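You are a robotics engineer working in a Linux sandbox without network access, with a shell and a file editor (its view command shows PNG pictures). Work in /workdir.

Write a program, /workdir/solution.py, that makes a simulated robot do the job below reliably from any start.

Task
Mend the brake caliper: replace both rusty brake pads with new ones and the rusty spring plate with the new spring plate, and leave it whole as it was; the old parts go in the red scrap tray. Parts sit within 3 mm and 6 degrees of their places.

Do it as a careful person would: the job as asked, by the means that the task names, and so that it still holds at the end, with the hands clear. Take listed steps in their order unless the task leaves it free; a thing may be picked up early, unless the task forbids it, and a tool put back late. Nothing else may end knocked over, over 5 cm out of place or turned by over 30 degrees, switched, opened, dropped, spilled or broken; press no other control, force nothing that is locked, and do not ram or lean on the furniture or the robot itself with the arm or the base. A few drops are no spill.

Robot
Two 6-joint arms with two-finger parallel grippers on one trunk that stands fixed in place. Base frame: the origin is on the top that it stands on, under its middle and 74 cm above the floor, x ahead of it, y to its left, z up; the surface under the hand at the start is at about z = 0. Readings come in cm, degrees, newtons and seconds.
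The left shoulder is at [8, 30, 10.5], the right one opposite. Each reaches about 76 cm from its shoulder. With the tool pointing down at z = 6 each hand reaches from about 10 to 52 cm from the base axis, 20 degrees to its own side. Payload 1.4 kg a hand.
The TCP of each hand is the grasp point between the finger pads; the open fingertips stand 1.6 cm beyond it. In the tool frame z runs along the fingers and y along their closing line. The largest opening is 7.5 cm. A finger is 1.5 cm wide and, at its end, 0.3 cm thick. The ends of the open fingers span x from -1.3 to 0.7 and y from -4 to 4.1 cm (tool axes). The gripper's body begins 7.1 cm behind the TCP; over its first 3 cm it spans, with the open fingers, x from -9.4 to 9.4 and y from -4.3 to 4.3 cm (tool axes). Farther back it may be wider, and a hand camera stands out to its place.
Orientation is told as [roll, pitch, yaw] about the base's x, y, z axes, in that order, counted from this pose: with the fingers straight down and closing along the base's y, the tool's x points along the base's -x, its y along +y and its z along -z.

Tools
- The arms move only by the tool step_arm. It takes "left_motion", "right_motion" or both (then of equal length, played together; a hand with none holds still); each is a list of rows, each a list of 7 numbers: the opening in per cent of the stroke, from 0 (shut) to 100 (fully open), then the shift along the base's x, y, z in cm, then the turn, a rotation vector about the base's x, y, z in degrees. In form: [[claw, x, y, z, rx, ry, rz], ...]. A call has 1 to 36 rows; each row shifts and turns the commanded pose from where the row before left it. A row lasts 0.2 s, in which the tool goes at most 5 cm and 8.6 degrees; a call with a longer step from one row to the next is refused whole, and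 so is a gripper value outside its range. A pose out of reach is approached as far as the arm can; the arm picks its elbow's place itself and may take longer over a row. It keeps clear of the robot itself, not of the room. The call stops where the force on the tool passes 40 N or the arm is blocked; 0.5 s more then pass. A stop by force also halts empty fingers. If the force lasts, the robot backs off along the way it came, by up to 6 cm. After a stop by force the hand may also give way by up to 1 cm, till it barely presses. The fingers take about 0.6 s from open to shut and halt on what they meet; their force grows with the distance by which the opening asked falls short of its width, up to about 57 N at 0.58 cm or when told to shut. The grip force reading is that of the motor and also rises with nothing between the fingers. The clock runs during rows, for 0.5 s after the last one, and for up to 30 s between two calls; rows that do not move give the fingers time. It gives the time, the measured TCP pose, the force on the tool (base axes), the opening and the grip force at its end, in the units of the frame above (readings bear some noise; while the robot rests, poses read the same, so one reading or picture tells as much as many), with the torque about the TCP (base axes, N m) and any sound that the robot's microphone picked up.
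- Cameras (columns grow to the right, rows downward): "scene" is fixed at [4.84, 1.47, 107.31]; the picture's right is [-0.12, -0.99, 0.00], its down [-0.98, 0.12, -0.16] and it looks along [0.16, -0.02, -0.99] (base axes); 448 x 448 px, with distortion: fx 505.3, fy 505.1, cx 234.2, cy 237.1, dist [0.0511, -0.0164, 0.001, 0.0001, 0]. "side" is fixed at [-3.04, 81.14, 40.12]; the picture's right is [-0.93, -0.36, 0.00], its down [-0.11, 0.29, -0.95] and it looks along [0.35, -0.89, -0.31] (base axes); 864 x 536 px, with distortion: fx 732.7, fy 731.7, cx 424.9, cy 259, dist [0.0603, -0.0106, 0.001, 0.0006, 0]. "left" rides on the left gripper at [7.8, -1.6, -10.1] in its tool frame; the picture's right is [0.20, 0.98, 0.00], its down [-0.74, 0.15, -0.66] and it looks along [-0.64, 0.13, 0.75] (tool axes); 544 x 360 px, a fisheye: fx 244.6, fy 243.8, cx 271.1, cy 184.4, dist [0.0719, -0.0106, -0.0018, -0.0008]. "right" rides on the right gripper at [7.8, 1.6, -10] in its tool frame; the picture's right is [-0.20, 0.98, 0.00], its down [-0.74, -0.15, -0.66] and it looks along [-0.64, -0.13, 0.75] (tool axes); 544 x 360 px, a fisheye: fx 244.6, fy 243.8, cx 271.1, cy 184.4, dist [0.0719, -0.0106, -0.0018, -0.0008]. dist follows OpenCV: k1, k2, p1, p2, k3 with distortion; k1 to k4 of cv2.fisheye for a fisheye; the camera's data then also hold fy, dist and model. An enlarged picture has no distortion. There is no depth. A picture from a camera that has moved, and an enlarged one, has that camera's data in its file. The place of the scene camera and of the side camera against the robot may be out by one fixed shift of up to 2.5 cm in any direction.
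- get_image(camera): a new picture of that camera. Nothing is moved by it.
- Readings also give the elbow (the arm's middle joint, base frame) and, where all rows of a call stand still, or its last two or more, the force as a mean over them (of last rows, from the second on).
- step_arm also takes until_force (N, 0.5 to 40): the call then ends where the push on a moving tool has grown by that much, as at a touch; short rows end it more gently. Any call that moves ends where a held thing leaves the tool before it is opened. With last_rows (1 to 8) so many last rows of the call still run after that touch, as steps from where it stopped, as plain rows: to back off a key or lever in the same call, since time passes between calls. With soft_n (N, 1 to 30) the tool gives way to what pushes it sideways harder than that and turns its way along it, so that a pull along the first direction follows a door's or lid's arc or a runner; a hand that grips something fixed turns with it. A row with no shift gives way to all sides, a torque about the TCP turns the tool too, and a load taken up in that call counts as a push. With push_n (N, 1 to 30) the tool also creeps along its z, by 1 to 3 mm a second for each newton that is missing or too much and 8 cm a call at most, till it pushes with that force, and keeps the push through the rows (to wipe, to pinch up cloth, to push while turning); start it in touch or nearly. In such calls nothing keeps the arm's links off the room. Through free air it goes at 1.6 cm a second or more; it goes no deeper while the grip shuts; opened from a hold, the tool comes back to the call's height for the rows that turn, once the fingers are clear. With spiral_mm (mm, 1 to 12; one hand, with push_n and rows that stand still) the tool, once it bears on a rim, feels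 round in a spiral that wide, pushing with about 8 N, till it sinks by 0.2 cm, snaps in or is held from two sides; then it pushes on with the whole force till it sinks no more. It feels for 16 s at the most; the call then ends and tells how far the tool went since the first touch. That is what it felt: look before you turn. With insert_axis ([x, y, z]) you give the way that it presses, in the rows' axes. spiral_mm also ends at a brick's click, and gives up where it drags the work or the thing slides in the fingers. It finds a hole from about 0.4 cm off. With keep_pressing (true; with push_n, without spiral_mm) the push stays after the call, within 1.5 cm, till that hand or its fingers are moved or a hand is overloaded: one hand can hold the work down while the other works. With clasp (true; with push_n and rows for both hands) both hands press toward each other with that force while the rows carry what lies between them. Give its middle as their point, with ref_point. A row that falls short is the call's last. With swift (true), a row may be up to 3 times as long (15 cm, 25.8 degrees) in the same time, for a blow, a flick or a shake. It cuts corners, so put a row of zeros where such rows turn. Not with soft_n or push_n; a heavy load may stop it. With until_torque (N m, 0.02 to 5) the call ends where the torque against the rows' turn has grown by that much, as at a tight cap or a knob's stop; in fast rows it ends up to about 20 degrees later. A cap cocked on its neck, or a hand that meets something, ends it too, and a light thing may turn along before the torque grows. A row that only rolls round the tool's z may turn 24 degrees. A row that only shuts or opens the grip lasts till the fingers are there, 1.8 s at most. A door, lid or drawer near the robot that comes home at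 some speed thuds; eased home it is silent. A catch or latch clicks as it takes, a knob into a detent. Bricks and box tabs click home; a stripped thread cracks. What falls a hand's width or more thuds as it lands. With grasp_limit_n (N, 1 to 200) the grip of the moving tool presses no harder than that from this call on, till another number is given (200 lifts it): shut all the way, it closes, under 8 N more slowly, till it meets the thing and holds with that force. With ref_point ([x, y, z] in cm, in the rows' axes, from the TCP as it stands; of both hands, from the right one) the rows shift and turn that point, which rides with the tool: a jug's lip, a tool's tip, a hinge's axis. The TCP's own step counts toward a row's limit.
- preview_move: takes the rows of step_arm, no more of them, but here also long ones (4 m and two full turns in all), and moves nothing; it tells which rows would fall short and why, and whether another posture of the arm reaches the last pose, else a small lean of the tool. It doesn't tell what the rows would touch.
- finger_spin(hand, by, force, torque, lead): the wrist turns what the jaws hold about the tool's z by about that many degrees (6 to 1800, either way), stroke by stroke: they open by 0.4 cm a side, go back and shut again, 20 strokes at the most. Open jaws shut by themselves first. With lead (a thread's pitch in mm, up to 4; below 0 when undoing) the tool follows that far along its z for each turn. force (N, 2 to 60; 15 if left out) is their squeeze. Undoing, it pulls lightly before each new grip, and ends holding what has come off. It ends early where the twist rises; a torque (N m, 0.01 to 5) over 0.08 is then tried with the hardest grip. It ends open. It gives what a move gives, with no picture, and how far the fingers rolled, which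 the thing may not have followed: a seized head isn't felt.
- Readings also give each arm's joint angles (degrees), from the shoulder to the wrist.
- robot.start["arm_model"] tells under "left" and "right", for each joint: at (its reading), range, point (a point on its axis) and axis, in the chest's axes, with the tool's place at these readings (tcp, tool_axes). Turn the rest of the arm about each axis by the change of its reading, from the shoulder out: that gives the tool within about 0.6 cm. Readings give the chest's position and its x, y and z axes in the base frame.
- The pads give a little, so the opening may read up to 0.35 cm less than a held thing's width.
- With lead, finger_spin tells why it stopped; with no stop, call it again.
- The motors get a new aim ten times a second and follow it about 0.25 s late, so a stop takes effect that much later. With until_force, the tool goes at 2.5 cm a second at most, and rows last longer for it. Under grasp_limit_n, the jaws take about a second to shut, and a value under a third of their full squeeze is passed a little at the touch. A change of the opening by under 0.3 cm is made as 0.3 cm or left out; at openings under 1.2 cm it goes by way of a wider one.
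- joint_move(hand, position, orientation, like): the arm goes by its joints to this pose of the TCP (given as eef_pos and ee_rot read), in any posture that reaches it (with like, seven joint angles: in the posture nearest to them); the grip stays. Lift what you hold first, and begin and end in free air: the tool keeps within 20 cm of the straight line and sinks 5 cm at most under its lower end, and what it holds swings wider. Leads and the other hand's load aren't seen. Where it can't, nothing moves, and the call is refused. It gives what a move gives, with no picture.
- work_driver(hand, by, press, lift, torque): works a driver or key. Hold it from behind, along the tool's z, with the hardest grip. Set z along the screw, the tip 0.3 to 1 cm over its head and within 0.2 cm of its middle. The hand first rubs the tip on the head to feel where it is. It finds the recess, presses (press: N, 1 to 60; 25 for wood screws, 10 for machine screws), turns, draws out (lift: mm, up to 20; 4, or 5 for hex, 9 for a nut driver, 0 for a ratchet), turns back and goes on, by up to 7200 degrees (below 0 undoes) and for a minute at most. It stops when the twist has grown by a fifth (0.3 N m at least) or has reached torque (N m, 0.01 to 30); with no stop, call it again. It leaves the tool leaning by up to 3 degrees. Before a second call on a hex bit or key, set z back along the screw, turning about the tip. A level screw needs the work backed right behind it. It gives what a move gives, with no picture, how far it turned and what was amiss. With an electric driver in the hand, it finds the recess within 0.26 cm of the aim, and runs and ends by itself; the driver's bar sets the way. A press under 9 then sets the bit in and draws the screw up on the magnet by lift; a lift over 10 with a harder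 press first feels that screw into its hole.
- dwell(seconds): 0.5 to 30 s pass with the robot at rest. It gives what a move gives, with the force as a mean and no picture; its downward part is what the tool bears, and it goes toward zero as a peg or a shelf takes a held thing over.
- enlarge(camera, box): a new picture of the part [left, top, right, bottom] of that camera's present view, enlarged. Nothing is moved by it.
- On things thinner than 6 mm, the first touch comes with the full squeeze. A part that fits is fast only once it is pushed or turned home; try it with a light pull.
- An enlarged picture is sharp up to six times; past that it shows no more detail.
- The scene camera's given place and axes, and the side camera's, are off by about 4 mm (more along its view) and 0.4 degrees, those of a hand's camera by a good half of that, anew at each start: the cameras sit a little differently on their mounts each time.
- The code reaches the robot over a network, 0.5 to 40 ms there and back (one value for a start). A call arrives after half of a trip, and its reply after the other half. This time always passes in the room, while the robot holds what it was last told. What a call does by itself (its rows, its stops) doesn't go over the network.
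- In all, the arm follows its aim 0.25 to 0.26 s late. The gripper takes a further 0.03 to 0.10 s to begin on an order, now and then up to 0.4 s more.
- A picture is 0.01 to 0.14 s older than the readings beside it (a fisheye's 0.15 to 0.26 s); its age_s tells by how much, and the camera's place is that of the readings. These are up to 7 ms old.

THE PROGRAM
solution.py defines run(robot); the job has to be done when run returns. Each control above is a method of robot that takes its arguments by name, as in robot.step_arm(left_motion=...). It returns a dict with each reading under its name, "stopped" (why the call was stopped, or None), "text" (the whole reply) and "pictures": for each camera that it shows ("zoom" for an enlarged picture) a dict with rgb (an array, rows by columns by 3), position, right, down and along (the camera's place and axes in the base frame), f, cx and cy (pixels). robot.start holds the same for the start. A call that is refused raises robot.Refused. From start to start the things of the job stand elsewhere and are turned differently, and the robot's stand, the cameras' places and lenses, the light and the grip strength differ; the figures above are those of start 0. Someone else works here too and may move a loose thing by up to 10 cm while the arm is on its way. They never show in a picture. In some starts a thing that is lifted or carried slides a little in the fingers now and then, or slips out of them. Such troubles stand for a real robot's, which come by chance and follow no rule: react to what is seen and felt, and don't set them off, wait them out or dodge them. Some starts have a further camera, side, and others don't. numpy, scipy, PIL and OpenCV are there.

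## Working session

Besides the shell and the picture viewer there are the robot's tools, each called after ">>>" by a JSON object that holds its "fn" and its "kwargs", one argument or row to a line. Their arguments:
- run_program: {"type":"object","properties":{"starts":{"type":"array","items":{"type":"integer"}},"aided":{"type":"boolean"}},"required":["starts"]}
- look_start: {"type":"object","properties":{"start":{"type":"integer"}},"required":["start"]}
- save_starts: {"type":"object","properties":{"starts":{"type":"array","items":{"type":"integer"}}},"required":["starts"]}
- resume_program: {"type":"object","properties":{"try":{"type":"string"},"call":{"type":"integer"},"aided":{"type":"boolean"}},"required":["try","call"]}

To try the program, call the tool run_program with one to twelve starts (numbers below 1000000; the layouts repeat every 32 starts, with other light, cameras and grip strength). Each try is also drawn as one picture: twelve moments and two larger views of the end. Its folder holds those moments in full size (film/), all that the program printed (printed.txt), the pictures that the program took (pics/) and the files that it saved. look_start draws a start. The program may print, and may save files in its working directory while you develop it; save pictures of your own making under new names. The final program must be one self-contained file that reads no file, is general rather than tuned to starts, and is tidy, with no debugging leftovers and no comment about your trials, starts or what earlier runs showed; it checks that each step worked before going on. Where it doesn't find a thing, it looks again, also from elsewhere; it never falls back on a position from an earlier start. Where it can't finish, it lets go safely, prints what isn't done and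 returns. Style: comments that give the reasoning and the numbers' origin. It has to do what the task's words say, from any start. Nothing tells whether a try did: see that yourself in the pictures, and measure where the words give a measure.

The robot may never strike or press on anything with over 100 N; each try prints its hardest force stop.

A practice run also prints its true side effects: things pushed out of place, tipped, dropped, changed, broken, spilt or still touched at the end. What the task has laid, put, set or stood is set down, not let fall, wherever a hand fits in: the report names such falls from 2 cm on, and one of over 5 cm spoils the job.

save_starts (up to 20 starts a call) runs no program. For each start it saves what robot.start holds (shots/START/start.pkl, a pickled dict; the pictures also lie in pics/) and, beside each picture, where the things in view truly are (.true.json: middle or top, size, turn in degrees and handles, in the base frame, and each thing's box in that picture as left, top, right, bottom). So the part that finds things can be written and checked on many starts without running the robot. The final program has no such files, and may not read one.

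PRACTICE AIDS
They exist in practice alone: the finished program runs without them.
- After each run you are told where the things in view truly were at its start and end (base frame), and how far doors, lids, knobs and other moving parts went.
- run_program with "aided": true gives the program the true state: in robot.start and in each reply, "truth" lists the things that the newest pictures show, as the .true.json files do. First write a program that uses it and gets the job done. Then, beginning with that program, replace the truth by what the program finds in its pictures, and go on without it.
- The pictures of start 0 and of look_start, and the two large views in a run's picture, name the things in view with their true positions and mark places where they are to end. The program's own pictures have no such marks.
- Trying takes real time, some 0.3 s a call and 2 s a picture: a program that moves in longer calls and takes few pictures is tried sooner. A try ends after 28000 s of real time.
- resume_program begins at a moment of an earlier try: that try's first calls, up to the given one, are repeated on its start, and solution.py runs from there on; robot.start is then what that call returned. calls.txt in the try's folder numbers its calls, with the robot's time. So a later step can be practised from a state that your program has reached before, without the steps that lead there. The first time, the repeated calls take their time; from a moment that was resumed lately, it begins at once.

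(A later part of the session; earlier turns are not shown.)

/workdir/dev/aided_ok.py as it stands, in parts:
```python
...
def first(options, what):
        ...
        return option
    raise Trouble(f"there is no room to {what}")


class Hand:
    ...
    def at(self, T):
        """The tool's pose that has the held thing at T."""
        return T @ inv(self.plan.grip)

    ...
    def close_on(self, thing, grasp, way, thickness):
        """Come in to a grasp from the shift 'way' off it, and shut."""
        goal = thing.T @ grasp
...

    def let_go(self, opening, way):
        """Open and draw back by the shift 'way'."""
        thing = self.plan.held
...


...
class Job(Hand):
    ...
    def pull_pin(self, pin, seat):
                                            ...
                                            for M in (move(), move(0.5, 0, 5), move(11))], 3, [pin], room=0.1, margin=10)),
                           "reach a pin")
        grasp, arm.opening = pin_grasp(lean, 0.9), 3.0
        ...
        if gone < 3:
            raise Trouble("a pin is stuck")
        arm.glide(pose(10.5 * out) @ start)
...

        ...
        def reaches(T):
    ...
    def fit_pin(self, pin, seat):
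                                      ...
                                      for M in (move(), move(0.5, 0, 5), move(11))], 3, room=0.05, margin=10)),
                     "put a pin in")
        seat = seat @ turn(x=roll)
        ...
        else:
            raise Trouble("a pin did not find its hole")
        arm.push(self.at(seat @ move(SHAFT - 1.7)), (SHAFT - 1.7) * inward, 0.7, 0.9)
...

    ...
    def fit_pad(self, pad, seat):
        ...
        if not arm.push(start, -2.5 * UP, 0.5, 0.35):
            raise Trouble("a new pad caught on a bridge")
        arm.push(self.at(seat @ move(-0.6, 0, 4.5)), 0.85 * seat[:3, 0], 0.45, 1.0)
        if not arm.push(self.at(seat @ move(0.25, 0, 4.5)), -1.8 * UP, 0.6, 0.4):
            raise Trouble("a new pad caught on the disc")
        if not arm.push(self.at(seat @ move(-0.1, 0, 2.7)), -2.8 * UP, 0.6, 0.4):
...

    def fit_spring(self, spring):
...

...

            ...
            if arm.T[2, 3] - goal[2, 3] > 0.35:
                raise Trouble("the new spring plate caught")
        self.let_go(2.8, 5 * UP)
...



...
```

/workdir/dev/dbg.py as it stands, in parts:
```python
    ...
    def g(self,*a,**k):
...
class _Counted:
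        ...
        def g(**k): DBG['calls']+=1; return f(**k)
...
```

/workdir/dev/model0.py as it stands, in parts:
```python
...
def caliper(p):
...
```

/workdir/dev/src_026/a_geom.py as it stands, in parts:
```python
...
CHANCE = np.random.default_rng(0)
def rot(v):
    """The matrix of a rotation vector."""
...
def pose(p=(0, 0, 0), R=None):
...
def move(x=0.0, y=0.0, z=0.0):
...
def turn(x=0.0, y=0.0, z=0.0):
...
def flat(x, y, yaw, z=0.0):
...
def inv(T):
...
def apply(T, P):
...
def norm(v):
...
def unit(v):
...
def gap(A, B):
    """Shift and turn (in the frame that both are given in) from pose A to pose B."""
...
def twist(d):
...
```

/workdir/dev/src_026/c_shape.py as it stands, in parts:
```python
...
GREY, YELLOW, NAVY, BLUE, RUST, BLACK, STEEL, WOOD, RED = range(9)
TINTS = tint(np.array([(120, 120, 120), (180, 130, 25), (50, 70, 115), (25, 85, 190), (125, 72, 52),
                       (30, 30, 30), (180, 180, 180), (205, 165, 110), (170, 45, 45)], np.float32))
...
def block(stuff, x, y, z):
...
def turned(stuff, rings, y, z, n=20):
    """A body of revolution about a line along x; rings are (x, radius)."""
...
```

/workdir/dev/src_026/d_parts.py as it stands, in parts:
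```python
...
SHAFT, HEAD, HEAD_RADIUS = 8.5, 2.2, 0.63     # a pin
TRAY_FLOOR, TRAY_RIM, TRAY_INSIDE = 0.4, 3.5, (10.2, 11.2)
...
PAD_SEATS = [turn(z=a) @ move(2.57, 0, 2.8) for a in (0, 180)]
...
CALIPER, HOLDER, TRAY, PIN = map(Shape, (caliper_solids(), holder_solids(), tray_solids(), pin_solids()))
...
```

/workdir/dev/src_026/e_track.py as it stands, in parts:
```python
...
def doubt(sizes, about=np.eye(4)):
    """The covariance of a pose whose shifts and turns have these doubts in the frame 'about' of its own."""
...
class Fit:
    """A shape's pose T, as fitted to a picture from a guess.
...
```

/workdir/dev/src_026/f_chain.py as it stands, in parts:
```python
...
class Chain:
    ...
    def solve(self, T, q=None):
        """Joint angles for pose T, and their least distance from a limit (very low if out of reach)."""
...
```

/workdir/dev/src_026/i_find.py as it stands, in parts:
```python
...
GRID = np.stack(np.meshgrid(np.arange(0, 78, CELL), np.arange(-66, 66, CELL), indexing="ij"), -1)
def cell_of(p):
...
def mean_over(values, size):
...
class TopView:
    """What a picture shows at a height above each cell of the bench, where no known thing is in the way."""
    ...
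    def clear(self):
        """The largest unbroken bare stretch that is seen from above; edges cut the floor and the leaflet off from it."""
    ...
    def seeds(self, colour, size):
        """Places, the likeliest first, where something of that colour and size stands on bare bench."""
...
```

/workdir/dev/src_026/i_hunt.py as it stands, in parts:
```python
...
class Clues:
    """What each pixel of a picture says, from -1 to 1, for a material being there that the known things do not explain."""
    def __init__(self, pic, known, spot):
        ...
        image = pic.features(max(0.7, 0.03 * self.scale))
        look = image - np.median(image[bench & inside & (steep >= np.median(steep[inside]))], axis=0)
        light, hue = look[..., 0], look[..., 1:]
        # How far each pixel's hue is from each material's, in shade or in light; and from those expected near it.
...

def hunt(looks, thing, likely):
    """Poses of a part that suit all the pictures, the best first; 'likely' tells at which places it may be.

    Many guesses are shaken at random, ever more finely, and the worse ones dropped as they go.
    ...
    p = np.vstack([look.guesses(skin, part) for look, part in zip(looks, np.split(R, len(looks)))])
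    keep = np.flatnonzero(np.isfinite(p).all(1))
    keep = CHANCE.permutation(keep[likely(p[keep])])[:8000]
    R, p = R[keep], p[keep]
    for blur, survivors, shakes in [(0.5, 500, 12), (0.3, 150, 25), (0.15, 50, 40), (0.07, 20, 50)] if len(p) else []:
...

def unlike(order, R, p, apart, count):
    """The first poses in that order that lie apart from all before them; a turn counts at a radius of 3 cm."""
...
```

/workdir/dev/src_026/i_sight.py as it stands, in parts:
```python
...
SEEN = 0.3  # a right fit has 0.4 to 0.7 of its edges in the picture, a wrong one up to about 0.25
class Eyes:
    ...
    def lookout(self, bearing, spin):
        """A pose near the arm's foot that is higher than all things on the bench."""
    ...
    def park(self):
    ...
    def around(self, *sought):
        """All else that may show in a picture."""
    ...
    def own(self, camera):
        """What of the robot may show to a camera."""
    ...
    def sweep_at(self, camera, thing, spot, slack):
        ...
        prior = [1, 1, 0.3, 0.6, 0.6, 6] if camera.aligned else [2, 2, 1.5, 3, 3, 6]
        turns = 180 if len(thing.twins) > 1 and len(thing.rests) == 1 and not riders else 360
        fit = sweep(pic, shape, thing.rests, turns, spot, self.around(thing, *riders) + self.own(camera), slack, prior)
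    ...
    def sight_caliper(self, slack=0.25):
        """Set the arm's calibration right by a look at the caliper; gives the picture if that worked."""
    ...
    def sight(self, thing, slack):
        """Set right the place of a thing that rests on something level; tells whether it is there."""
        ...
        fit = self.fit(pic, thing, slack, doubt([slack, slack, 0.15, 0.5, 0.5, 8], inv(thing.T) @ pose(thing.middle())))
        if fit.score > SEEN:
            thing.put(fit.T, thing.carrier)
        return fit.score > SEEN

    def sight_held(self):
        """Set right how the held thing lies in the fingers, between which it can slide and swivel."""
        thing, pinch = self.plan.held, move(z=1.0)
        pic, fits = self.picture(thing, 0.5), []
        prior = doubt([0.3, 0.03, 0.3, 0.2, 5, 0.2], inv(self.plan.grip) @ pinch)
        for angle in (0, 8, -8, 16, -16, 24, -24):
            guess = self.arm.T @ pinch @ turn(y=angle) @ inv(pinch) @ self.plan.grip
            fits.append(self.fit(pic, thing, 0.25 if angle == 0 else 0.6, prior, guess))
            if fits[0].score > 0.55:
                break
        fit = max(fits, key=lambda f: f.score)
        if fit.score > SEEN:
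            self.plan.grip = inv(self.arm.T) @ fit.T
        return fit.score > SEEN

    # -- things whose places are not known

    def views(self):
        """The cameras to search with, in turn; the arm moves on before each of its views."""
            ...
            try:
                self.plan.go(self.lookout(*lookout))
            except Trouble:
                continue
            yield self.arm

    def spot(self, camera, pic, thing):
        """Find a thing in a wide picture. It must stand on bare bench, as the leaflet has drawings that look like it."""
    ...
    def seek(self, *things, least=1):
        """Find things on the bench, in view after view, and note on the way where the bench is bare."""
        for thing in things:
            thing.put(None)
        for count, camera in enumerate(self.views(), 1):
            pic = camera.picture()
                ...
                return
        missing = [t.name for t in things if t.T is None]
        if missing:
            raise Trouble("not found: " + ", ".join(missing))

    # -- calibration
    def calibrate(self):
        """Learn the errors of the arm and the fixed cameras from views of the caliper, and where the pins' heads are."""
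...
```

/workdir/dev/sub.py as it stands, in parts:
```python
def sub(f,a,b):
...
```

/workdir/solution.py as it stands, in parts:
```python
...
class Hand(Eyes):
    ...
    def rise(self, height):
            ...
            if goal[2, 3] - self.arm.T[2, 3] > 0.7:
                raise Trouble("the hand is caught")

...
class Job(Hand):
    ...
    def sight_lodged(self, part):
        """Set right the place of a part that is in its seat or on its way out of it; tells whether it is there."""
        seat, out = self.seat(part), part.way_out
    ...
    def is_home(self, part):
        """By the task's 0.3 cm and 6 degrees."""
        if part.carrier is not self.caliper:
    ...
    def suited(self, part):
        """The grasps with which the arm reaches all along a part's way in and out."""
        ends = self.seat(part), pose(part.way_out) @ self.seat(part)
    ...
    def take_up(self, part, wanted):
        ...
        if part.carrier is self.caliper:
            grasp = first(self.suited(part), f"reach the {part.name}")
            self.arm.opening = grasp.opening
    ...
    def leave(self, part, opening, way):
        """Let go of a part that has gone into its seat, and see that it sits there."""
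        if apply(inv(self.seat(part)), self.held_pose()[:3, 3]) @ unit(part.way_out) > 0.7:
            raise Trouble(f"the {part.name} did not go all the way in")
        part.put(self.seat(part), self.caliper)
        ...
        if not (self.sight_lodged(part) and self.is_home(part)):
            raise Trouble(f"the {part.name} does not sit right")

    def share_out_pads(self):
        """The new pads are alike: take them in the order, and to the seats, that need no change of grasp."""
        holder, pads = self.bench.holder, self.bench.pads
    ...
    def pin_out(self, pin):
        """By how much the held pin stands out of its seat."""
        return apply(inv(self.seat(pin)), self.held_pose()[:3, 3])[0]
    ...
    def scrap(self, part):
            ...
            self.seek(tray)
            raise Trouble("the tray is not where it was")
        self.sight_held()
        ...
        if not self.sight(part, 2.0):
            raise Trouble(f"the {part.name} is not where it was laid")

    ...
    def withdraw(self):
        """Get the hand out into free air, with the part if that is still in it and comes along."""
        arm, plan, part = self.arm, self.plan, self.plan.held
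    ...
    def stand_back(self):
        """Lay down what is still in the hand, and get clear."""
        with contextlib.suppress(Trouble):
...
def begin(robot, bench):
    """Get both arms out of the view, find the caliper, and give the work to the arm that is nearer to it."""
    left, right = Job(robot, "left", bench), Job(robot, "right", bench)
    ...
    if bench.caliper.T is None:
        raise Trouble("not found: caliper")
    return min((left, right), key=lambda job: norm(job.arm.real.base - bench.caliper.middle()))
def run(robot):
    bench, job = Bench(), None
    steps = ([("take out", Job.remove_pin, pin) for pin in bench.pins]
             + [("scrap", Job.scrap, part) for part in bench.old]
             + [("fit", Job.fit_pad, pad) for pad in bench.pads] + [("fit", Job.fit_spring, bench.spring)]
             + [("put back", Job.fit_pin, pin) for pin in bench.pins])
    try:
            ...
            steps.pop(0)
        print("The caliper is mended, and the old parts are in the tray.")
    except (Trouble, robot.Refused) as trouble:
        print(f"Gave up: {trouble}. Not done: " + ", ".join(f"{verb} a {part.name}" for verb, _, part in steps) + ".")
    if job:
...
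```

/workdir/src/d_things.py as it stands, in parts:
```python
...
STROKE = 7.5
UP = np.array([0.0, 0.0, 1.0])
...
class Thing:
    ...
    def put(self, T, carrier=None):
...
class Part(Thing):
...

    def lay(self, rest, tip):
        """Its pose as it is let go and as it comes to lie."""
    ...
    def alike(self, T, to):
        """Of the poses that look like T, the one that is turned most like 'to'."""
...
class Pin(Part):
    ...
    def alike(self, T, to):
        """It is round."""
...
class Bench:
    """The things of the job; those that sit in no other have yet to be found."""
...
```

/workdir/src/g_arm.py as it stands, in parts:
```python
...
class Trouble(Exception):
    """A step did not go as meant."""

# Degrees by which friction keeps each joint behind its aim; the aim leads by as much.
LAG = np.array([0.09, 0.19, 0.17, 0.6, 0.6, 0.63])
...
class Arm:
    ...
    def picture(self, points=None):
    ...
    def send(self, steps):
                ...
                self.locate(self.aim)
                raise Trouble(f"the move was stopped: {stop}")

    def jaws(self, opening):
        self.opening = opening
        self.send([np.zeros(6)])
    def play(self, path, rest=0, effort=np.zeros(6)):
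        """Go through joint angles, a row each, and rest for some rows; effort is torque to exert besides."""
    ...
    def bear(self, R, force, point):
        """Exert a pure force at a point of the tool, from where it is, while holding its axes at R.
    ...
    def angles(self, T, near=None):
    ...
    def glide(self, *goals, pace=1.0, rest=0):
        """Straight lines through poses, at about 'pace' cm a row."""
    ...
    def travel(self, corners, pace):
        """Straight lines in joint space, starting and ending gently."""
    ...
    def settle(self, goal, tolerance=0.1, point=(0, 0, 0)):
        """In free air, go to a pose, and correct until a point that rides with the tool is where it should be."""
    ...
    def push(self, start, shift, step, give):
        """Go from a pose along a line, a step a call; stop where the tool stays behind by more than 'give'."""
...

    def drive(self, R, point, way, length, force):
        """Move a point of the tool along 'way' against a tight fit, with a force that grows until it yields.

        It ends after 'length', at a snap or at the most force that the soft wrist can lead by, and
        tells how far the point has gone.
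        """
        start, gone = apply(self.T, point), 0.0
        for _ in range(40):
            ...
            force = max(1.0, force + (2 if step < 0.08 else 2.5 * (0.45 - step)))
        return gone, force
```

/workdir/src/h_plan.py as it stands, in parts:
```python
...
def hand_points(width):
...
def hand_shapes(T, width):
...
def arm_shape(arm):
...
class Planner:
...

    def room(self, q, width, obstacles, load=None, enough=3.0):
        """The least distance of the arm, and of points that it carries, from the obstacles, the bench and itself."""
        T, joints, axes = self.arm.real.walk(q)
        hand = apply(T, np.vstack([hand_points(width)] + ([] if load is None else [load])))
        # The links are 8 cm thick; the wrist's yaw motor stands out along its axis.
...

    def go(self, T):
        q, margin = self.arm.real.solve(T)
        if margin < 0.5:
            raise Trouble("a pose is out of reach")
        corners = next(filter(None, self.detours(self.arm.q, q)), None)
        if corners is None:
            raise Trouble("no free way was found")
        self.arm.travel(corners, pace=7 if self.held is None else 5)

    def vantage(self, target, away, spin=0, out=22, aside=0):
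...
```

```bash
cd /workdir && cat > src/j_hand.py <<'E'
# ---------------------------------------------------------------------------
# Taking hold, setting down and letting go
# ---------------------------------------------------------------------------

def first(options, what):
    for option in options:
        return option
    raise Trouble(f"there is no room to {what}")


def free_side(T):
    """The way along which the open fingers of a tool at T come and go: upward, but in their own plane."""
    return unit(UP - T[2, 1] * T[:3, 1])


def parting(T, width):
    """The opening that lets a thing go; where it lies on the lower finger, it has to fall past that."""
    return STROKE if abs(T[2, 1]) > 0.45 else min(width + 1.5, STROKE)


def landing(T, width):
    """The tool's pose T, lifted as far as keeps the hand off the bench when it lets go."""
    return move(z=max(0.15 - apply(T, hand_points(parting(T, width)))[:, 2].min(), 0.05)) @ T


class Hand(Eyes):
    def __init__(self, robot, side, bench):
        super().__init__(robot, side, bench)
        self.tried = []  # the tool's poses at makeshift grasps so far, so that a failed one is not repeated

    def at(self, T):
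        """The tool's pose that has the held thing at T."""
        return T @ inv(self.plan.grip)

    def held_pose(self):
        return self.arm.T @ self.plan.grip

    def close_on(self, part, grasp, way):
        """Come in to a grasp from the shift 'way' off it, and shut."""
        arm, goal = self.arm, part.T @ grasp.T
        arm.settle(pose(way) @ goal, 0.12)
        if not arm.push(arm.T, goal[:3, 3] - arm.T[:3, 3], 1.5, 0.4):
            raise Trouble(f"the fingers met something at the {part.name}")
        arm.jaws(0)
        if not max(grasp.thickness - 0.35, EMPTY) < arm.width < grasp.thickness + 0.15:  # the finger pads give a little
            arm.jaws(grasp.opening)
            raise Trouble(f"the fingers missed the {part.name}")
        # Shutting centres the part and lays its faces on the fingers; the rest of the miss stays.
        off = gap(np.eye(4), inv(arm.T) @ goal) * (1, 0, 1, 0, 1, 0)
        self.plan.held, self.plan.grip = part, twist(off) @ inv(grasp.T)
        arm.burden = part.weight, apply(self.plan.grip, part.shape.middle)
        part.put(self.held_pose())

    def let_go(self, opening, way):
        """Open and draw back by the shift 'way'."""
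        self.plan.held, self.arm.burden = None, (0.0, np.zeros(3))
        self.arm.jaws(opening)
        self.arm.glide(self.plan.eased(pose(way) @ self.arm.T))

    def lift(self, least=0.0):
        """Take the hand and its load out from among the things, upward or at the slant that frees them best."""
        arm, start, obstacles = self.arm, self.arm.T, self.plan.obstacles()
        P = apply(start, self.plan.moving(arm.width, self.plan.load()))

        def room(shift):
            return distance(P + shift, obstacles, 1.0)

        ways = [UP] + [unit(rot((0, 0, yaw)) @ (slant, 0, 1)) for slant in (0.4, 1, 2) for yaw in range(0, 360, 45)]
        way = max(ways, key=lambda w: sum(min(room(k * w), 0.1) for k in (0.5, 1, 2, 3, 5)) + 3 * w[2])
        length = next((k for k in np.arange(least, 9, 0.5) if room(k * way) > 0.7), 9)
        # Feel for a catch at each step. Where the wrist must tip, it does so in the plane of the caliper's pads.
        for k in np.linspace(0, length, int(np.ceil(length / 0.8)) + 1)[1:]:
            goal = self.plan.eased(pose(k * way) @ start, axis=self.caliper.T[:3, 0])
            arm.play([arm.angles(goal)])
            if gap(arm.T, goal)[:3] @ way > (0.3 if arm.force @ way < -15 else 0.7):
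                raise Trouble("the hand is caught")

    # -- taking a part from wherever it lies

    def can_take(self, part, T, grasp, margin=3, room=0.3):
        """Whether the hand gets to a grasp of the part at pose T and can shut, and brushes nothing on the way."""
        goal = T @ grasp.T
        if goal[2, 2] > -0.4 or apply(goal, hand_points(grasp.opening))[:, 2].min() < 0:
            return False
        way = [pose(k * free_side(goal)) @ goal for k in (0, 1.3, 2.6)]
        for M, width in [(goal, grasp.thickness + 0.2)] + [(M, grasp.opening) for M in way]:
            if min(distance(apply(M, hand_points(width)), [(part.shape, T)], 1),
                   distance(apply(T, part.points), hand_shapes(M, width), 1)) < 0.03:
                return False
        return (self.plan.allows(way, grasp.opening, [part], room=room, margin=margin)
                and self.plan.allows([goal], grasp.thickness, [part], room=0.05, margin=margin))

    def holds(self, part, T, wanted, margin=3):
        """Those of the grasps by which the part can be taken from pose T, each with the twin of T that it needs."""
        return ((T @ M, grasp) for grasp in wanted for M in part.twins if self.can_take(part, T @ M, grasp, margin))

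    def handhold(self, part, wanted):
        """A wanted grasp, or else the one that leads to the handiest way of setting the part down."""
        for option in self.holds(part, part.T, wanted):
            return option

        def flaw(option):
            """The hand should point down and have its fingers level, both now and with the part upright."""
            goal, grasp = option[0] @ option[1].T, option[1]
            again = sum(np.abs(goal - T).max() < 0.7 for T in self.tried)
            return grasp.flaw + again + goal[2, 2] + 0.5 * abs(goal[2, 1]) + 0.7 * grasp.T[2, 2]

        options = sorted(((part.T @ twin, grasp) for twin in part.twins for grasp in part.makeshift), key=flaw)
        free = []
        for room in (0.3, 0.1):
            free += itertools.islice((o for o in options if self.can_take(part, *o, room=room)), 30)
        onward = (o for lay in part.lays for o in free if any(self.places(part, inv(o[1].T), o[1].thickness, lay, wanted)))
        T, grasp = first(itertools.chain(onward, free), f"reach the {part.name}")
        self.tried.append(T @ grasp.T)
        return T, grasp

    def pick(self, part, wanted):
        T, grasp = self.handhold(part, wanted)
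        side, self.arm.opening = free_side(T @ grasp.T), grasp.opening
        part.put(T, part.carrier)
        self.plan.go(self.plan.eased(pose(4.5 * side) @ T @ grasp.T))
        if not self.sight(part, 1.0):
            raise Trouble(f"the {part.name} is not where it was")
        self.close_on(part, grasp, 2.6 * side)
        self.lift(3)

    def fetch(self, part, wanted):
        """Get a part into the hand by a wanted grasp; where none can be had, set it down in a handier way first."""
        for _ in range(4):
            if self.plan.held is None:
                self.pick(part, wanted)
            self.sight_held()
            if any(norm(d[:3]) < 1.2 and norm(d[3:]) < 14 for d in (gap(inv(self.plan.grip), g.T) for g in wanted)):
                return
            self.lay_down(wanted)
        raise Trouble(f"the {part.name} could not be turned right")

    # -- setting down

    def clearings(self, part):
        """Bare places within easy reach; the best, with room around and beyond them for the hand, come first."""
        base, share, obstacles = self.arm.real.base[:2], mean_over(self.bare, 13), self.plan.obstacles(part)

        def merit(p):
            bare = 20 * share[cell_of(p)] + 12 * share[cell_of(p + 11 * unit(p - base))]
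            return bare + distance(np.array([(*p, 1)]), obstacles, 11) - 0.05 * norm(p - self.caliper.T[:2, 3])

        spots = [p for p in GRID[::6, ::6].reshape(-1, 2) if abs(norm(p - base) - 30) < 6 and share[cell_of(p)] > 0.75]
        return sorted(spots, key=merit, reverse=True)

    def places(self, part, grip, width, lay, wanted):
        """Where the part, held so, can be laid in that way and then be taken by a wanted grasp.

        Each place is its pose as it is let go and as it comes to lie.
        """
        start, end = part.lay(*lay)
        goal = landing(start @ inv(grip), width)
        if goal[2, 2] > -0.4 or (goal @ grip)[2, 3] > start[2, 3] + 0.8:
            return
        if wanted and lay[0]:  # from another resting pose, the next grasp has to be one that sets it upright
            wanted = [grasp for grasp in part.makeshift if grasp.T[2, 2] < -0.45 and grasp.flaw < 0.2]
        load = apply(grip, part.points)
        for spot in self.clearings(part)[:16]:
            facing = self.plan.bearing(spot) - np.degrees(np.arctan2(-goal[1, 0], -goal[0, 0]))
            for more in (0, 30, -30, 60, -60, 90, -90, 120, -120, 150, -150, 180):
                M = flat(*spot, facing + more)
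                # With some reach to spare, as things never come to lie just as planned.
                if (self.plan.allows([move(z=z) @ M @ goal for z in (0.3, 3)], width + 2.5, [part], load, margin=6)
                        and (not wanted or any(self.holds(part, M @ end, wanted, margin=8)))):
                    yield M @ start, M @ end

    def set_down(self, start, end, carrier=None):
        """From above, lower the held part to pose 'start' and let go; it is to come to lie at 'end'."""
        arm, part = self.arm, self.plan.held
        self.sight_held()
        goal = landing(self.at(start), arm.width)
        arm.settle(move(z=1.2) @ goal, 0.2)
        arm.push(move(z=1.2) @ goal, -1.2 * UP, 0.6, 0.4)
        part.put(end, carrier)
        self.let_go(parting(goal, arm.width), 3.5 * free_side(goal) + 1.5 * UP)
        if not self.sight(part, 1.8):
            raise Trouble(f"the {part.name} did not stay where it was put")

    def lay_down(self, wanted=()):
        part, plan = self.plan.held, self.plan
        start, end = first((place for after in (wanted, ()) for lay in part.lays
                            for place in self.places(part, plan.grip, self.arm.width, lay, after)),
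                           f"lay the {part.name} down")
        plan.go(move(z=3) @ landing(self.at(start), self.arm.width))
        self.set_down(start, end)


E
python3 - <<'E'
exec(open('/workdir/dev/sub.py').read())
sub('src/h_plan.py','''    def room(self, q, width, obstacles, load=None, enough=3.0):''','''    @staticmethod
    def moving(width, load):
        return hand_points(width) if load is None else np.vstack([hand_points(width), load])

    def room(self, q, width, obstacles, load=None, enough=3.0):''')
sub('src/h_plan.py','apply(T, np.vstack([hand_points(width)] + ([] if load is None else [load])))','apply(T, self.moving(width, load))')
sub('src/g_arm.py','''# Degrees by which friction keeps''','''EMPTY = 0.15  # shut fingers that read less than this hold nothing
# Degrees by which friction keeps''')
sub('src/g_arm.py','''                raise Trouble(f"the move was stopped: {stop}")
''','''                raise Trouble(f"the move was stopped: {stop}")
        if self.burden[0] and self.width < EMPTY:
            raise Trouble("the part has left the hand")
''')
# hunt
sub('src/i_hunt.py','''        look = image - np.median(image[bench & inside & (steep >= np.median(steep[inside]))], axis=0)
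''','''        plain = image[bench & inside & (steep >= np.median(steep))]
        look = image - (np.median(plain, axis=0) if len(plain) > 3000 else TINTS[GREY])
''')
sub('src/i_hunt.py','''def hunt(looks, thing, likely):
    """Poses of a part that suit all the pictures, the best first; 'likely' tells at which places it may be.
''','''def hunt(looks, thing, spot, reach):
    """Poses of a part within reach of a spot that suit all the pictures, the best first, each with its merit.
''')
sub('src/i_hunt.py','''    keep = np.flatnonzero(np.isfinite(p).all(1))
    keep = CHANCE.permutation(keep[likely(p[keep])])[:8000]
''','''    keep = CHANCE.permutation(np.flatnonzero(np.linalg.norm(p[:, :2] - spot[:2], axis=1) < reach))[:8000]
''')
sub('src/i_hunt.py','''def unlike(order''','''def agree(looks, shape, T):
    """The share of a shape's edges that the pictures show and its pose, after fits to all of them in turn."""
    middle, fits = pose(shape.middle), []
    spread = doubt([0.5] * 3 + [8] * 3, middle)
    sway = doubt([0.12] * 3 + [0.4] * 3, middle)  # by which the arm's calibration errs from view to view
    for slack, look in itertools.product((0.7, 0.3), looks):
        fits.append(Fit(look.pic, shape, T, look.known, slack, spread + sway))
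        T, spread = fits[-1].T, fits[-1].spread
    # Some edges suit by chance, so a pose that shows only a few counts for less.
    last = fits[-len(looks):]
    return sum(fit.score * fit.count for fit in last) / (sum(fit.count for fit in last) + 40), T


def unlike(order''')
# sight
sub('src/i_sight.py',"turns = 180 if len(thing.twins) > 1 and len(thing.rests) == 1 and not riders else 360","turns = 360 if riders or isinstance(thing, Part) else 180")
sub('src/i_sight.py','''        if fit.score > SEEN:
            thing.put(fit.T, thing.carrier)
        return fit.score > SEEN
''','''        there = fit.score > SEEN and fit.count > 40
        if there:
            thing.put(fit.T, thing.carrier)
        return there
''')
s=open('/workdir/src/i_sight.py').read()
a=s.index('    def sight_held'); b=s.index('    # -- things whose places are not known')
s=s[:a]+'''    def sight_held(self):
        """Set right how the held part lies in the fingers, between which it can slide and swivel."""
        part, pinch = self.plan.held, move(z=1.0)
        prior = doubt([0.3, 0.03, 0.3, 0.2, 5, 0.2], inv(self.plan.grip) @ pinch)
        for margin, swivel, enough in ((0.5, 24, SEEN), (4, 96, SEEN + 0.1)):
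            pic, fits = self.picture(part, margin), []
            for angle in sorted(range(-swivel, swivel + 1, 8), key=abs):
                guess = self.arm.T @ pinch @ turn(y=angle) @ inv(pinch) @ self.plan.grip
                fits.append(self.fit(pic, part, 0.6 if fits or margin > 1 else 0.25, prior, guess))
                if fits[0].score > 0.55:
                    break
            fit = max(fits, key=lambda f: f.score * (f.count > 40))
            if fit.score > enough:
                self.plan.grip = inv(self.arm.T) @ fit.T
                self.arm.burden = part.weight, apply(self.plan.grip, part.shape.middle)
                return

'''+s[b:]
s=s.replace('''        for thing in things:
            thing.put(None)
        for count''','''        before = [thing.T for thing in things]
        for thing in things:
            thing.put(None)
        for count''').replace('''        missing = [t.name for t in things if t.T is None]
        if missing:
            raise Trouble("not found: " + ", ".join(missing))
''','''        missing = [(thing, T) for thing, T in zip(things, before) if thing.T is None]
        for thing, T in missing:
            thing.put(T)
        if missing:
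            raise Trouble("not found: " + ", ".join(thing.name for thing, _ in missing))

    # -- parts that have fallen or been moved

    def looks(self, part, spot, close):
        """Clues to a part from pictures of a place from three sides, close ones or wide ones."""
        # What has fallen may stand on top of the caliper.
        spot = np.r_[spot[:2], np.interp(norm(spot[:2] - self.caliper.T[:2, 3]), (6, 16), (8, 2))]
        looks, box = [], spot + block(GREY, (-7, 7), (-7, 7), (-2, 3))[0][1]
        for view in ((0, 22, 0), (-50, 35, 25), (50, 35, -25)):
            T = self.plan.vantage(spot, 15 if close else 23, *view)
            if T is not None and self.plan.reaches(T):
                for thing in () if looks else self.things:  # it may have knocked its neighbours aside
                    if thing.carrier is None and thing not in (part, self.caliper) and norm(thing.middle() - spot) < 20:
                        self.sight(thing, 1.5)
                looks.append(Clues(self.arm.picture(box if close else None), self.around(part), spot))
        return looks

    def leads(self, part):
        """Places where a part may be: where it was, near there, and anywhere on the bench."""
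        spot = part.middle()
        yield spot
        looks = self.looks(part, spot, False)
        yield from [apply(T, part.shape.middle) for T, _ in hunt(looks, part, spot, 28)] if looks else []
        for camera in self.views():
            pic, known = camera.picture(), self.around(part) + self.own(camera)
            yield from ([apply(T, part.shape.middle) for T, _ in hunt([Clues(pic, known, spot)], part, spot, 50)[:1]]
                        + TopView(pic, 1, known).seeds(part.colour, 1.1 * part.shape.radius)[:1])

    def find(self, part):
        """The pose of a part, however it lies."""
        searched = []
        for spot in self.leads(part):
            looks = [] if any(norm(spot[:2] - p) < 4 for p in searched) else self.looks(part, spot, True)
            searched.append(spot[:2])
            if len(looks) > 1:
                guesses = [part.T] + [T for T, _ in hunt(looks, part, spot, 10)]
                guesses += [self.caliper.T @ part.seat @ pose(shift) for shift in part.shifts()]
                score, T = max((agree(looks, part.shape, T) for T in guesses), key=lambda found: found[0])
                if score > SEEN + 0.05:
                    return T
        raise Trouble(f"the {part.name} was not found")
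''').replace('''            try:
                self.plan.go(self.lookout(*lookout))
            except Trouble:
                continue
            yield self.arm
''','''            if self.plan.reaches(self.lookout(*lookout)):
                yield self.arm
''')
open('/workdir/src/i_sight.py','w').write(s)
sub('src/h_plan.py','''    def go(self, T):
        q, margin = self.arm.real.solve(T)
        if margin < 0.5:
            raise Trouble("a pose is out of reach")
        corners = next(filter(None, self.detours(self.arm.q, q)), None)
        if corners is None:
            raise Trouble("no free way was found")
        self.arm.travel(corners, pace=7 if self.held is None else 5)
''','''    def reaches(self, T):
        """Go to a pose if there is a free way; tells whether there was."""
        q, margin = self.arm.real.solve(T)
        corners = margin > 0.5 and next(filter(None, self.detours(self.arm.q, q)), None)
        if corners:
            self.arm.travel(corners, pace=7 if self.held is None else 5)
        return bool(corners)

    def go(self, T):
        if not self.reaches(T):
            raise Trouble("no free way was found")
''')
sub('src/d_things.py','''    def lay(self, rest, tip):''','''    def shifts(self):
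        """From its seat along its way out, about a centimetre apart."""
        return np.linspace(0 * UP, self.way_out, int(norm(self.way_out)) + 1)

    def lay(self, rest, tip):''')
E
cat > src/k_job.py <<'E'
# ---------------------------------------------------------------------------
# The steps of the job. Each can be begun again from wherever a try left its part.
# ---------------------------------------------------------------------------

ROLLS = [turn(x=roll) for roll in (0, 10, -10, 20, -20, 30, -30)]  # the hand may stand at any of these about a pin
PIN_WAY = (move(), move(0.5, 0, 5), move(11))  # a pin that the hand holds: home, from above, and drawn out
TIGHT = 4.0  # a pin sits tight over this much of its way


class Job(Hand):

    # -- parts in the caliper

    def seat(self, part):
        return self.caliper.T @ part.seat

    def misfit(self, part, T):
        """How far a part at pose T is along its way out of its seat, how far beside that way, and how much turned."""
        middle, out = pose(part.shape.middle), unit(part.way_out)
        off = gap(middle, inv(self.seat(part)) @ part.alike(T, self.seat(part)) @ middle)
        return off[:3] @ out, norm(np.cross(off[:3], out)), norm(off[3:])

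    def is_lodged(self, part, T):
        along, beside, turned_by = self.misfit(part, T)
        return along < norm(part.way_out) - 0.3 and beside < 0.7 and turned_by < 10

    def is_home(self, part):
        """By the task's 0.3 cm and 6 degrees."""
        along, beside, turned_by = self.misfit(part, part.T)
        return part.carrier is self.caliper and np.hypot(along, beside) < 0.3 and turned_by < 6

    def sight_lodged(self, part):
        """Set right the place of a part that is in its seat or on its way out of it; tells whether it is there."""
        seat = self.seat(part)
        part.put(seat @ pose(part.way_out / 2))
        pic, fits = self.picture(part, 0.5 + norm(part.way_out) / 3), []
        sizes = [0.5, 0.05, 0.05, 0.5, 0.5, 0.5] if part.shape is PIN else [0.15, 0.15, 0.4, 1.5, 1.5, 1.5]
        for shift in part.shifts():
            fits.append(self.fit(pic, part, 0.5, doubt(sizes, pose(part.shape.middle)), seat @ pose(shift)))
            if fits[0].score > 0.45:
                break
        fit = max(fits, key=lambda f: f.score)
        part.put(fit.T if fit.score > SEEN else seat, self.caliper)
        return fit.score > SEEN

    def suited(self, part):
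        """The grasps with which the arm reaches all along a part's way in and out."""
        ends = self.seat(part), pose(part.way_out) @ self.seat(part)
        return [g for g in part.proper if self.plan.allows([T @ g.T for T in ends], g.opening, self.things, margin=4)]

    def take_out(self, part):
        """Lift a pad or a spring plate out of the caliper, if it is in there."""
        if part.carrier is self.caliper:
            grasp = first(self.suited(part), f"reach the {part.name}")
            self.arm.opening = grasp.opening
            self.plan.go(self.plan.eased(move(z=4.5) @ part.T @ grasp.T))
            self.sight_caliper()
            self.close_on(part, grasp, 2.6 * UP)
            self.lift(3)

    def leave(self, part, opening, way):
        """Let go of a part that has gone into its seat, and see that it sits there."""
        if self.misfit(part, self.held_pose())[0] > 0.7:
            raise Trouble(f"the {part.name} did not go all the way in")
        part.put(self.seat(part), self.caliper)
        self.let_go(opening, way)
        if not (self.sight_lodged(part) and self.is_home(part)):
            raise Trouble(f"the {part.name} does not sit right")

    def share_out_pads(self):
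        """The new pads are alike: take them in the order, and to the seats, that need no change of grasp."""
        holder, pads = self.bench.holder, self.bench.pads

        def arrange(slots, seats):
            for pad, slot, seat in zip(pads, slots, seats):
                pad.carrier, pad.offset, pad.seat = holder, slot, seat

        def merit(plan):
            arrange(*plan)
            direct = 0
            for pad in pads:
                direct += any(self.holds(pad, pad.T, self.suited(pad)))
                pad.put(self.seat(pad), self.caliper)
            return direct

        if all(pad.carrier is holder for pad in pads):
            orders = itertools.permutations([pad.offset for pad in pads]), itertools.permutations(PAD_SEATS)
            arrange(*max(itertools.product(*orders), key=merit))

    def fit_pad(self, pad):
        arm, plan = self.arm, self.plan
        if self.is_home(pad):
            return
        self.share_out_pads()
        self.take_out(pad)
        self.fetch(pad, self.suited(pad))
        plan.go(self.at(self.seat(pad) @ move(-0.6, 0, 7.4)))
        self.sight_caliper()
        self.sight_held()
        seat = self.seat(pad)
        # In between the bridges, well clear of the wall; then along the wall past the disc's top; then down freely.
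        start = self.at(seat @ move(-0.6, 0, 7.0))
        arm.settle(start, 0.1, apply(plan.grip, (0, 0, 0)))
        if not arm.push(start, -2.5 * UP, 0.5, 0.35):
            raise Trouble("a new pad caught on a bridge")
        arm.push(self.at(seat @ move(-0.6, 0, 4.5)), 0.85 * seat[:3, 0], 0.45, 1.0)
        if not arm.push(self.at(seat @ move(0.25, 0, 4.5)), -1.8 * UP, 0.6, 0.4):
            raise Trouble("a new pad caught on the disc")
        arm.push(self.at(seat @ move(-0.1, 0, 2.7)), -2.8 * UP, 0.6, 0.4)
        self.leave(pad, 2.4, 4.5 * UP)

    def fit_spring(self, spring):
        arm, plan = self.arm, self.plan
        if self.is_home(spring):
            return
        self.take_out(spring)
        self.fetch(spring, self.suited(spring))

        def over(x, z, roll):
            T = self.seat(spring) @ move(x, 0, z)
            return plan.eased(self.at(T @ turn(y=roll)), T[:3, 3], self.caliper.T[:3, 0])

        plan.go(over(0.35, 5.8, -14))
        self.sight_caliper()
        self.sight_held()
        # It has 0.1 cm of play between the pads' tabs. So it is rolled, goes in with its low side first,
        # and is laid against that tab before the high side follows.
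        arm.settle(over(0.35, 5.4, -14), 0.1, apply(plan.grip, (0, 0, 0)))
        for x, z, roll in [(0.35, 4.9, -14), (0.35, 4.35, -14), (0, 4.35, -14), (-0.35, 4.35, -14),
                           (-0.35, 3.85, -14), (-0.3, 3.35, -14), (-0.1, 2.8, -7), (0, 2.2, 0),
                           (0, 1.6, 0), (0, 1.1, 0), (0, 0.5, 0), (0, -0.1, 0)]:
            goal = over(x, z, roll)
            arm.play([arm.angles(goal)])
            if arm.T[2, 3] - goal[2, 3] > 0.4 and z > 0:
                raise Trouble("the new spring plate caught")
        self.leave(spring, 2.8, 5 * UP)

    # -- pins

    def grip_pin(self, pin):
        """Take hold of the head of a pin that is in the caliper; gives its seat, rolled as the hand stands."""
        roll, grasp = first(((roll, g) for g in pin.pulling for roll in ROLLS
                             if self.plan.allows([self.seat(pin) @ roll @ M @ g.T for M in PIN_WAY],
                                                 g.opening, [pin], room=0.1, margin=10)), "reach a pin")
        pin.put(pin.alike(pin.T, self.seat(pin) @ roll), self.caliper)
        self.arm.opening = grasp.opening
        self.plan.go(pin.T @ PIN_WAY[1] @ grasp.T)
        self.sight_caliper()
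        self.close_on(pin, grasp, pin.T[:3, :3] @ (0.2, 0, 2.0))
        return self.seat(pin) @ roll

    def pin_out(self, pin):
        """By how much the held pin stands out of its seat."""
        return self.misfit(pin, self.held_pose())[0]

    def remove_pin(self, pin):
        if pin.carrier is self.caliper:
            seat = self.grip_pin(pin)
            if self.pin_out(pin) < TIGHT:
                self.arm.drive(self.at(seat)[:3, :3], (0, 0, 0.7), seat[:3, 0], TIGHT + 0.5 - self.pin_out(pin))
            if self.pin_out(pin) < TIGHT - 1:
                raise Trouble("a pin is stuck")
            self.arm.glide(self.at(seat @ move(SHAFT + 2)))
        elif self.plan.held is None:
            if pin.middle()[2] < 1 and any(self.holds(pin, pin.T, pin.proper)):
                return
            self.pick(pin, pin.proper)
        self.sight_held()
        self.lay_down(pin.proper)

    def thread_pin(self, pin):
        """Bring the held pin's tip into its hole; gives its seat, rolled as the hand stands."""
        arm, plan = self.arm, self.plan
        roll = first((roll for roll in ROLLS if plan.allows([self.at(self.seat(pin) @ roll @ M) for M in PIN_WAY],
                                                            3, room=0.05, margin=10)), "put a pin in")
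        # The hole is hidden once the pin is in line with it, so the last look is from above.
        plan.go(self.at(self.seat(pin) @ roll @ move(3, 0, 5)))
        self.sight_caliper()
        seat = self.seat(pin) @ roll
        arm.glide(self.at(seat @ move(SHAFT + 2, 0, 3)))
        self.sight_held()
        arm.glide(self.at(seat @ move(SHAFT + 1.5)))
        for aside, up in [(0, 0), (0, 0.35), (0, -0.35), (0.3, 0), (-0.3, 0), (0, 0.7), (0, -0.7)]:
            start = self.at(seat @ move(SHAFT + 0.7, aside, up))
            arm.settle(start, 0.1, apply(plan.grip, (-SHAFT, 0, 0)))
            if arm.push(start, -2.4 * seat[:3, 0], 0.6, 0.6):
                return seat
        arm.glide(self.at(seat @ move(SHAFT + 1.5)))
        raise Trouble("a pin did not find its hole")

    def fit_pin(self, pin):
        arm = self.arm
        if self.is_home(pin):
            return
        if pin.carrier is self.caliper:
            seat = self.grip_pin(pin)
        else:
            self.fetch(pin, pin.proper)
            seat = self.thread_pin(pin)
        inward, out = -seat[:3, 0], self.pin_out(pin)
        arm.push(self.at(seat @ move(out)), out * inward, 0.7, 0.9)
        R, point = self.at(seat)[:3, :3], apply(self.plan.grip, (1.4, 0, 0))
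        force = arm.drive(R, point, inward, self.pin_out(pin) + 0.5)
        # Stay on it for a moment, then ease off, so that the hand does not spring forward when it opens.
        for share in (0.85, 0.85, 0.1):
            arm.bear(R, share * force * inward, point)
        self.leave(pin, 3.0, seat[:3, :3] @ (0.5, 0, 5))

    # -- the old parts

    def berths(self, part):
        """Ways to lay the held part in the tray: its poses there as it is let go and as it comes to lie.

        The pads go flat to the far wall, where the tipped hand clears the rim, and the spring plate to the
        near one. Only where the floor has no room does a part go on top of another.
        """
        tray, base, is_pad = self.bench.tray, self.arm.real.base[:2], isinstance(part, Pad)
        obstacles, inside = self.plan.obstacles(tray), np.subtract(TRAY_INSIDE, 0.7)
        for height in (0.05, 0.5, 2.0):
            options = []
            for yaw, (rest, tip) in itertools.product(range(0, 360, 15), part.lays[is_pad:]):
                start, end = (flat(0, 0, yaw, TRAY_FLOOR + height) @ T for T in part.lay(rest, tip))
                P, pointing = apply(end, part.shape.corners)[:, :2], (tray.T @ self.at(start))[:3, 2]
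                if pointing[2] < -0.5 and pointing[:2] @ unit(tray.T[:2, 3] - base) > 0.1:
                    for spot in itertools.product(*np.linspace(-inside - P.min(0), inside - P.max(0), 8).T):
                        far = norm(apply(tray.T, (*spot, 0))[:2] - base)
                        cost = 0.2 * abs((yaw + 45) % 90 - 45) + abs(tip) + (-far if is_pad else far)
                        options.append((cost, len(options), move(*spot) @ start, move(*spot) @ end))
            for _, _, start, end in sorted(options):
                goal = self.at(tray.T @ start)
                if (goal[:2, 2] @ unit(goal[:2, 3] - base) > 0.2
                        and distance(apply(tray.T @ end, part.points), obstacles, 0.5) >= 0.5
                        and self.plan.allows([goal, move(z=4) @ goal], parting(goal, self.arm.width), room=0.4, margin=8)):
                    yield start, end

    def scrap(self, part):
        tray = self.bench.tray
        if part.carrier is tray:
            return
        self.take_out(part)
        if self.plan.held is None:
            self.pick(part, part.proper)
        self.sight_held()
        start, end = first(self.berths(part), f"lay the {part.name} in the tray")
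        self.plan.go(move(z=4) @ self.at(tray.T @ start))
        if not self.sight(tray, 1.0):
            self.seek(tray)
            raise Trouble("the tray is not where it was")
        self.set_down(tray.T @ start, tray.T @ end, tray)

    # -- after trouble

    def withdraw(self):
        """Get the hand out into free air, with the part if that is still in it and comes along."""
        arm, part, start = self.arm, self.plan.held, self.arm.T
        if part:
            part.put(self.held_pose())
            with contextlib.suppress(Trouble):
                arm.glide(start, rest=2)
                if not (part.shape is PIN and self.is_lodged(part, part.T)):
                    return self.lift()
            if arm.width > EMPTY:
                arm.glide(start)
            self.let_go(parting(start, arm.width), 4 * free_side(start))
        with contextlib.suppress(Trouble):
            self.lift()

    def relocate(self, part):
        """Find a part again, and note whether it is in the caliper or the tray."""
        bench = self.bench
        if part.carrier is bench.holder:
            with contextlib.suppress(Trouble):
                self.seek(bench.holder)
        T = part.alike(self.find(part), self.seat(part))
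        P = apply(inv(bench.tray.T) @ T, part.shape.corners)
        in_tray = (np.abs(P[:, :2]) < np.add(TRAY_INSIDE, 0.5)).all() and P[:, 2].min() < TRAY_RIM - 1
        part.put(T, self.caliper if self.is_lodged(part, T) else bench.tray if in_tray else None)

    def persist(self, step, part, tries=8):
        """Do a step. After trouble, see how things stand and begin it again; in the end with a new hold."""
        for attempt in range(tries):
            try:
                if attempt:
                    self.withdraw()
                    if self.plan.held is None:
                        self.relocate(part)
                    elif attempt % 3 == 0:
                        self.sight_held()
                        self.lay_down(part.proper)
                return step(self, part)
            except Trouble:
                if attempt == tries - 1:
                    raise

    def stand_back(self):
        """Lay down what is still in the hand, and get clear."""
        for action in (self.withdraw, lambda: self.plan.held and self.lay_down(), self.park):
            with contextlib.suppress(Trouble):
                action()


def begin(robot, bench):
    """Get both arms out of the view, find the caliper, and give the work to the arm that is nearer to it."""
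    left, right = Job(robot, "left", bench), Job(robot, "right", bench)
    for job in (left, right):
        job.arm.glide(job.lookout(0, 0), pace=2.5)
        job.park()
    for job, other in ((left, right), (right, left)):
        job.plan.fixed.append((arm_shape(other.arm), np.eye(4)))
    for job in (left, right):
        if bench.caliper.T is None:
            with contextlib.suppress(Trouble):
                job.seek(bench.caliper)
            job.park()
    if bench.caliper.T is None:
        raise Trouble("not found: caliper")
    return min((left, right), key=lambda job: norm(job.arm.real.base - bench.caliper.middle()))


def run(robot):
    bench, job = Bench(), None
    steps = ([("take out", Job.remove_pin, pin) for pin in bench.pins]
             + [("scrap", Job.scrap, part) for part in bench.old]
             + [("fit", Job.fit_pad, pad) for pad in bench.pads] + [("fit", Job.fit_spring, bench.spring)]
             + [("put back", Job.fit_pin, pin) for pin in bench.pins])
    try:
        job = begin(robot, bench)
        job.calibrate()
        job.seek(bench.tray, bench.holder, bench.spring, least=len(job.stands) + 5)
        while steps:
            job.persist(*steps[0][1:])
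            steps.pop(0)
        print("The caliper is mended, and the old parts are in the tray.")
    except (Trouble, robot.Refused) as trouble:
        print(f"Gave up: {trouble}. Not done: " + ", ".join(f"{verb} a {part.name}" for verb, _, part in steps) + ".")
    if job:
        job.stand_back()
E
python3 - <<'E'
exec(open('/workdir/dev/sub.py').read())
sub('src/g_arm.py','''    def drive(self, R, point, way, length, force):''','''    def drive(self, R, point, way, length):''')
sub('src/g_arm.py','''        It ends after 'length', at a snap or at the most force that the soft wrist can lead by, and
        tells how far the point has gone.
        """
        start, gone = apply(self.T, point), 0.0''','''        It ends after 'length', at a snap or at the most force that the soft wrist can lead by, and
        gives the force that it has come to.
        """
        start, gone, force = apply(self.T, point), 0.0, 6.0''')
sub('src/g_arm.py','return gone, force','return force')
E
grep -h "rise " runs/02[56]*/log.txt | python3 -c "
import sys,re,numpy as np
v=[]
for l in sys.stdin:
    m=re.search(r'e \[(.*?)\].* f \[(.*?)\]',l); v.append((float(m[1].split()[2]),float(m[2].split()[2])))
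v=np.array(v); print(len(v),np.percentile(v,[0,.2,1,5,50,100],axis=0))
print(v[(v[:,0]<-.3)|(v[:,1]<-14)])"
```

```text
Traceback (most recent call last):
  File "<string>", line 5, in <module>
    m=re.search(r'e \[(.*?)\].* f \[(.*?)\]',l); v.append((float(m[1].split()[2]),float(m[2].split()[2])))
                                                                 ~^^^
TypeError: 'NoneType' object is not subscriptable
```

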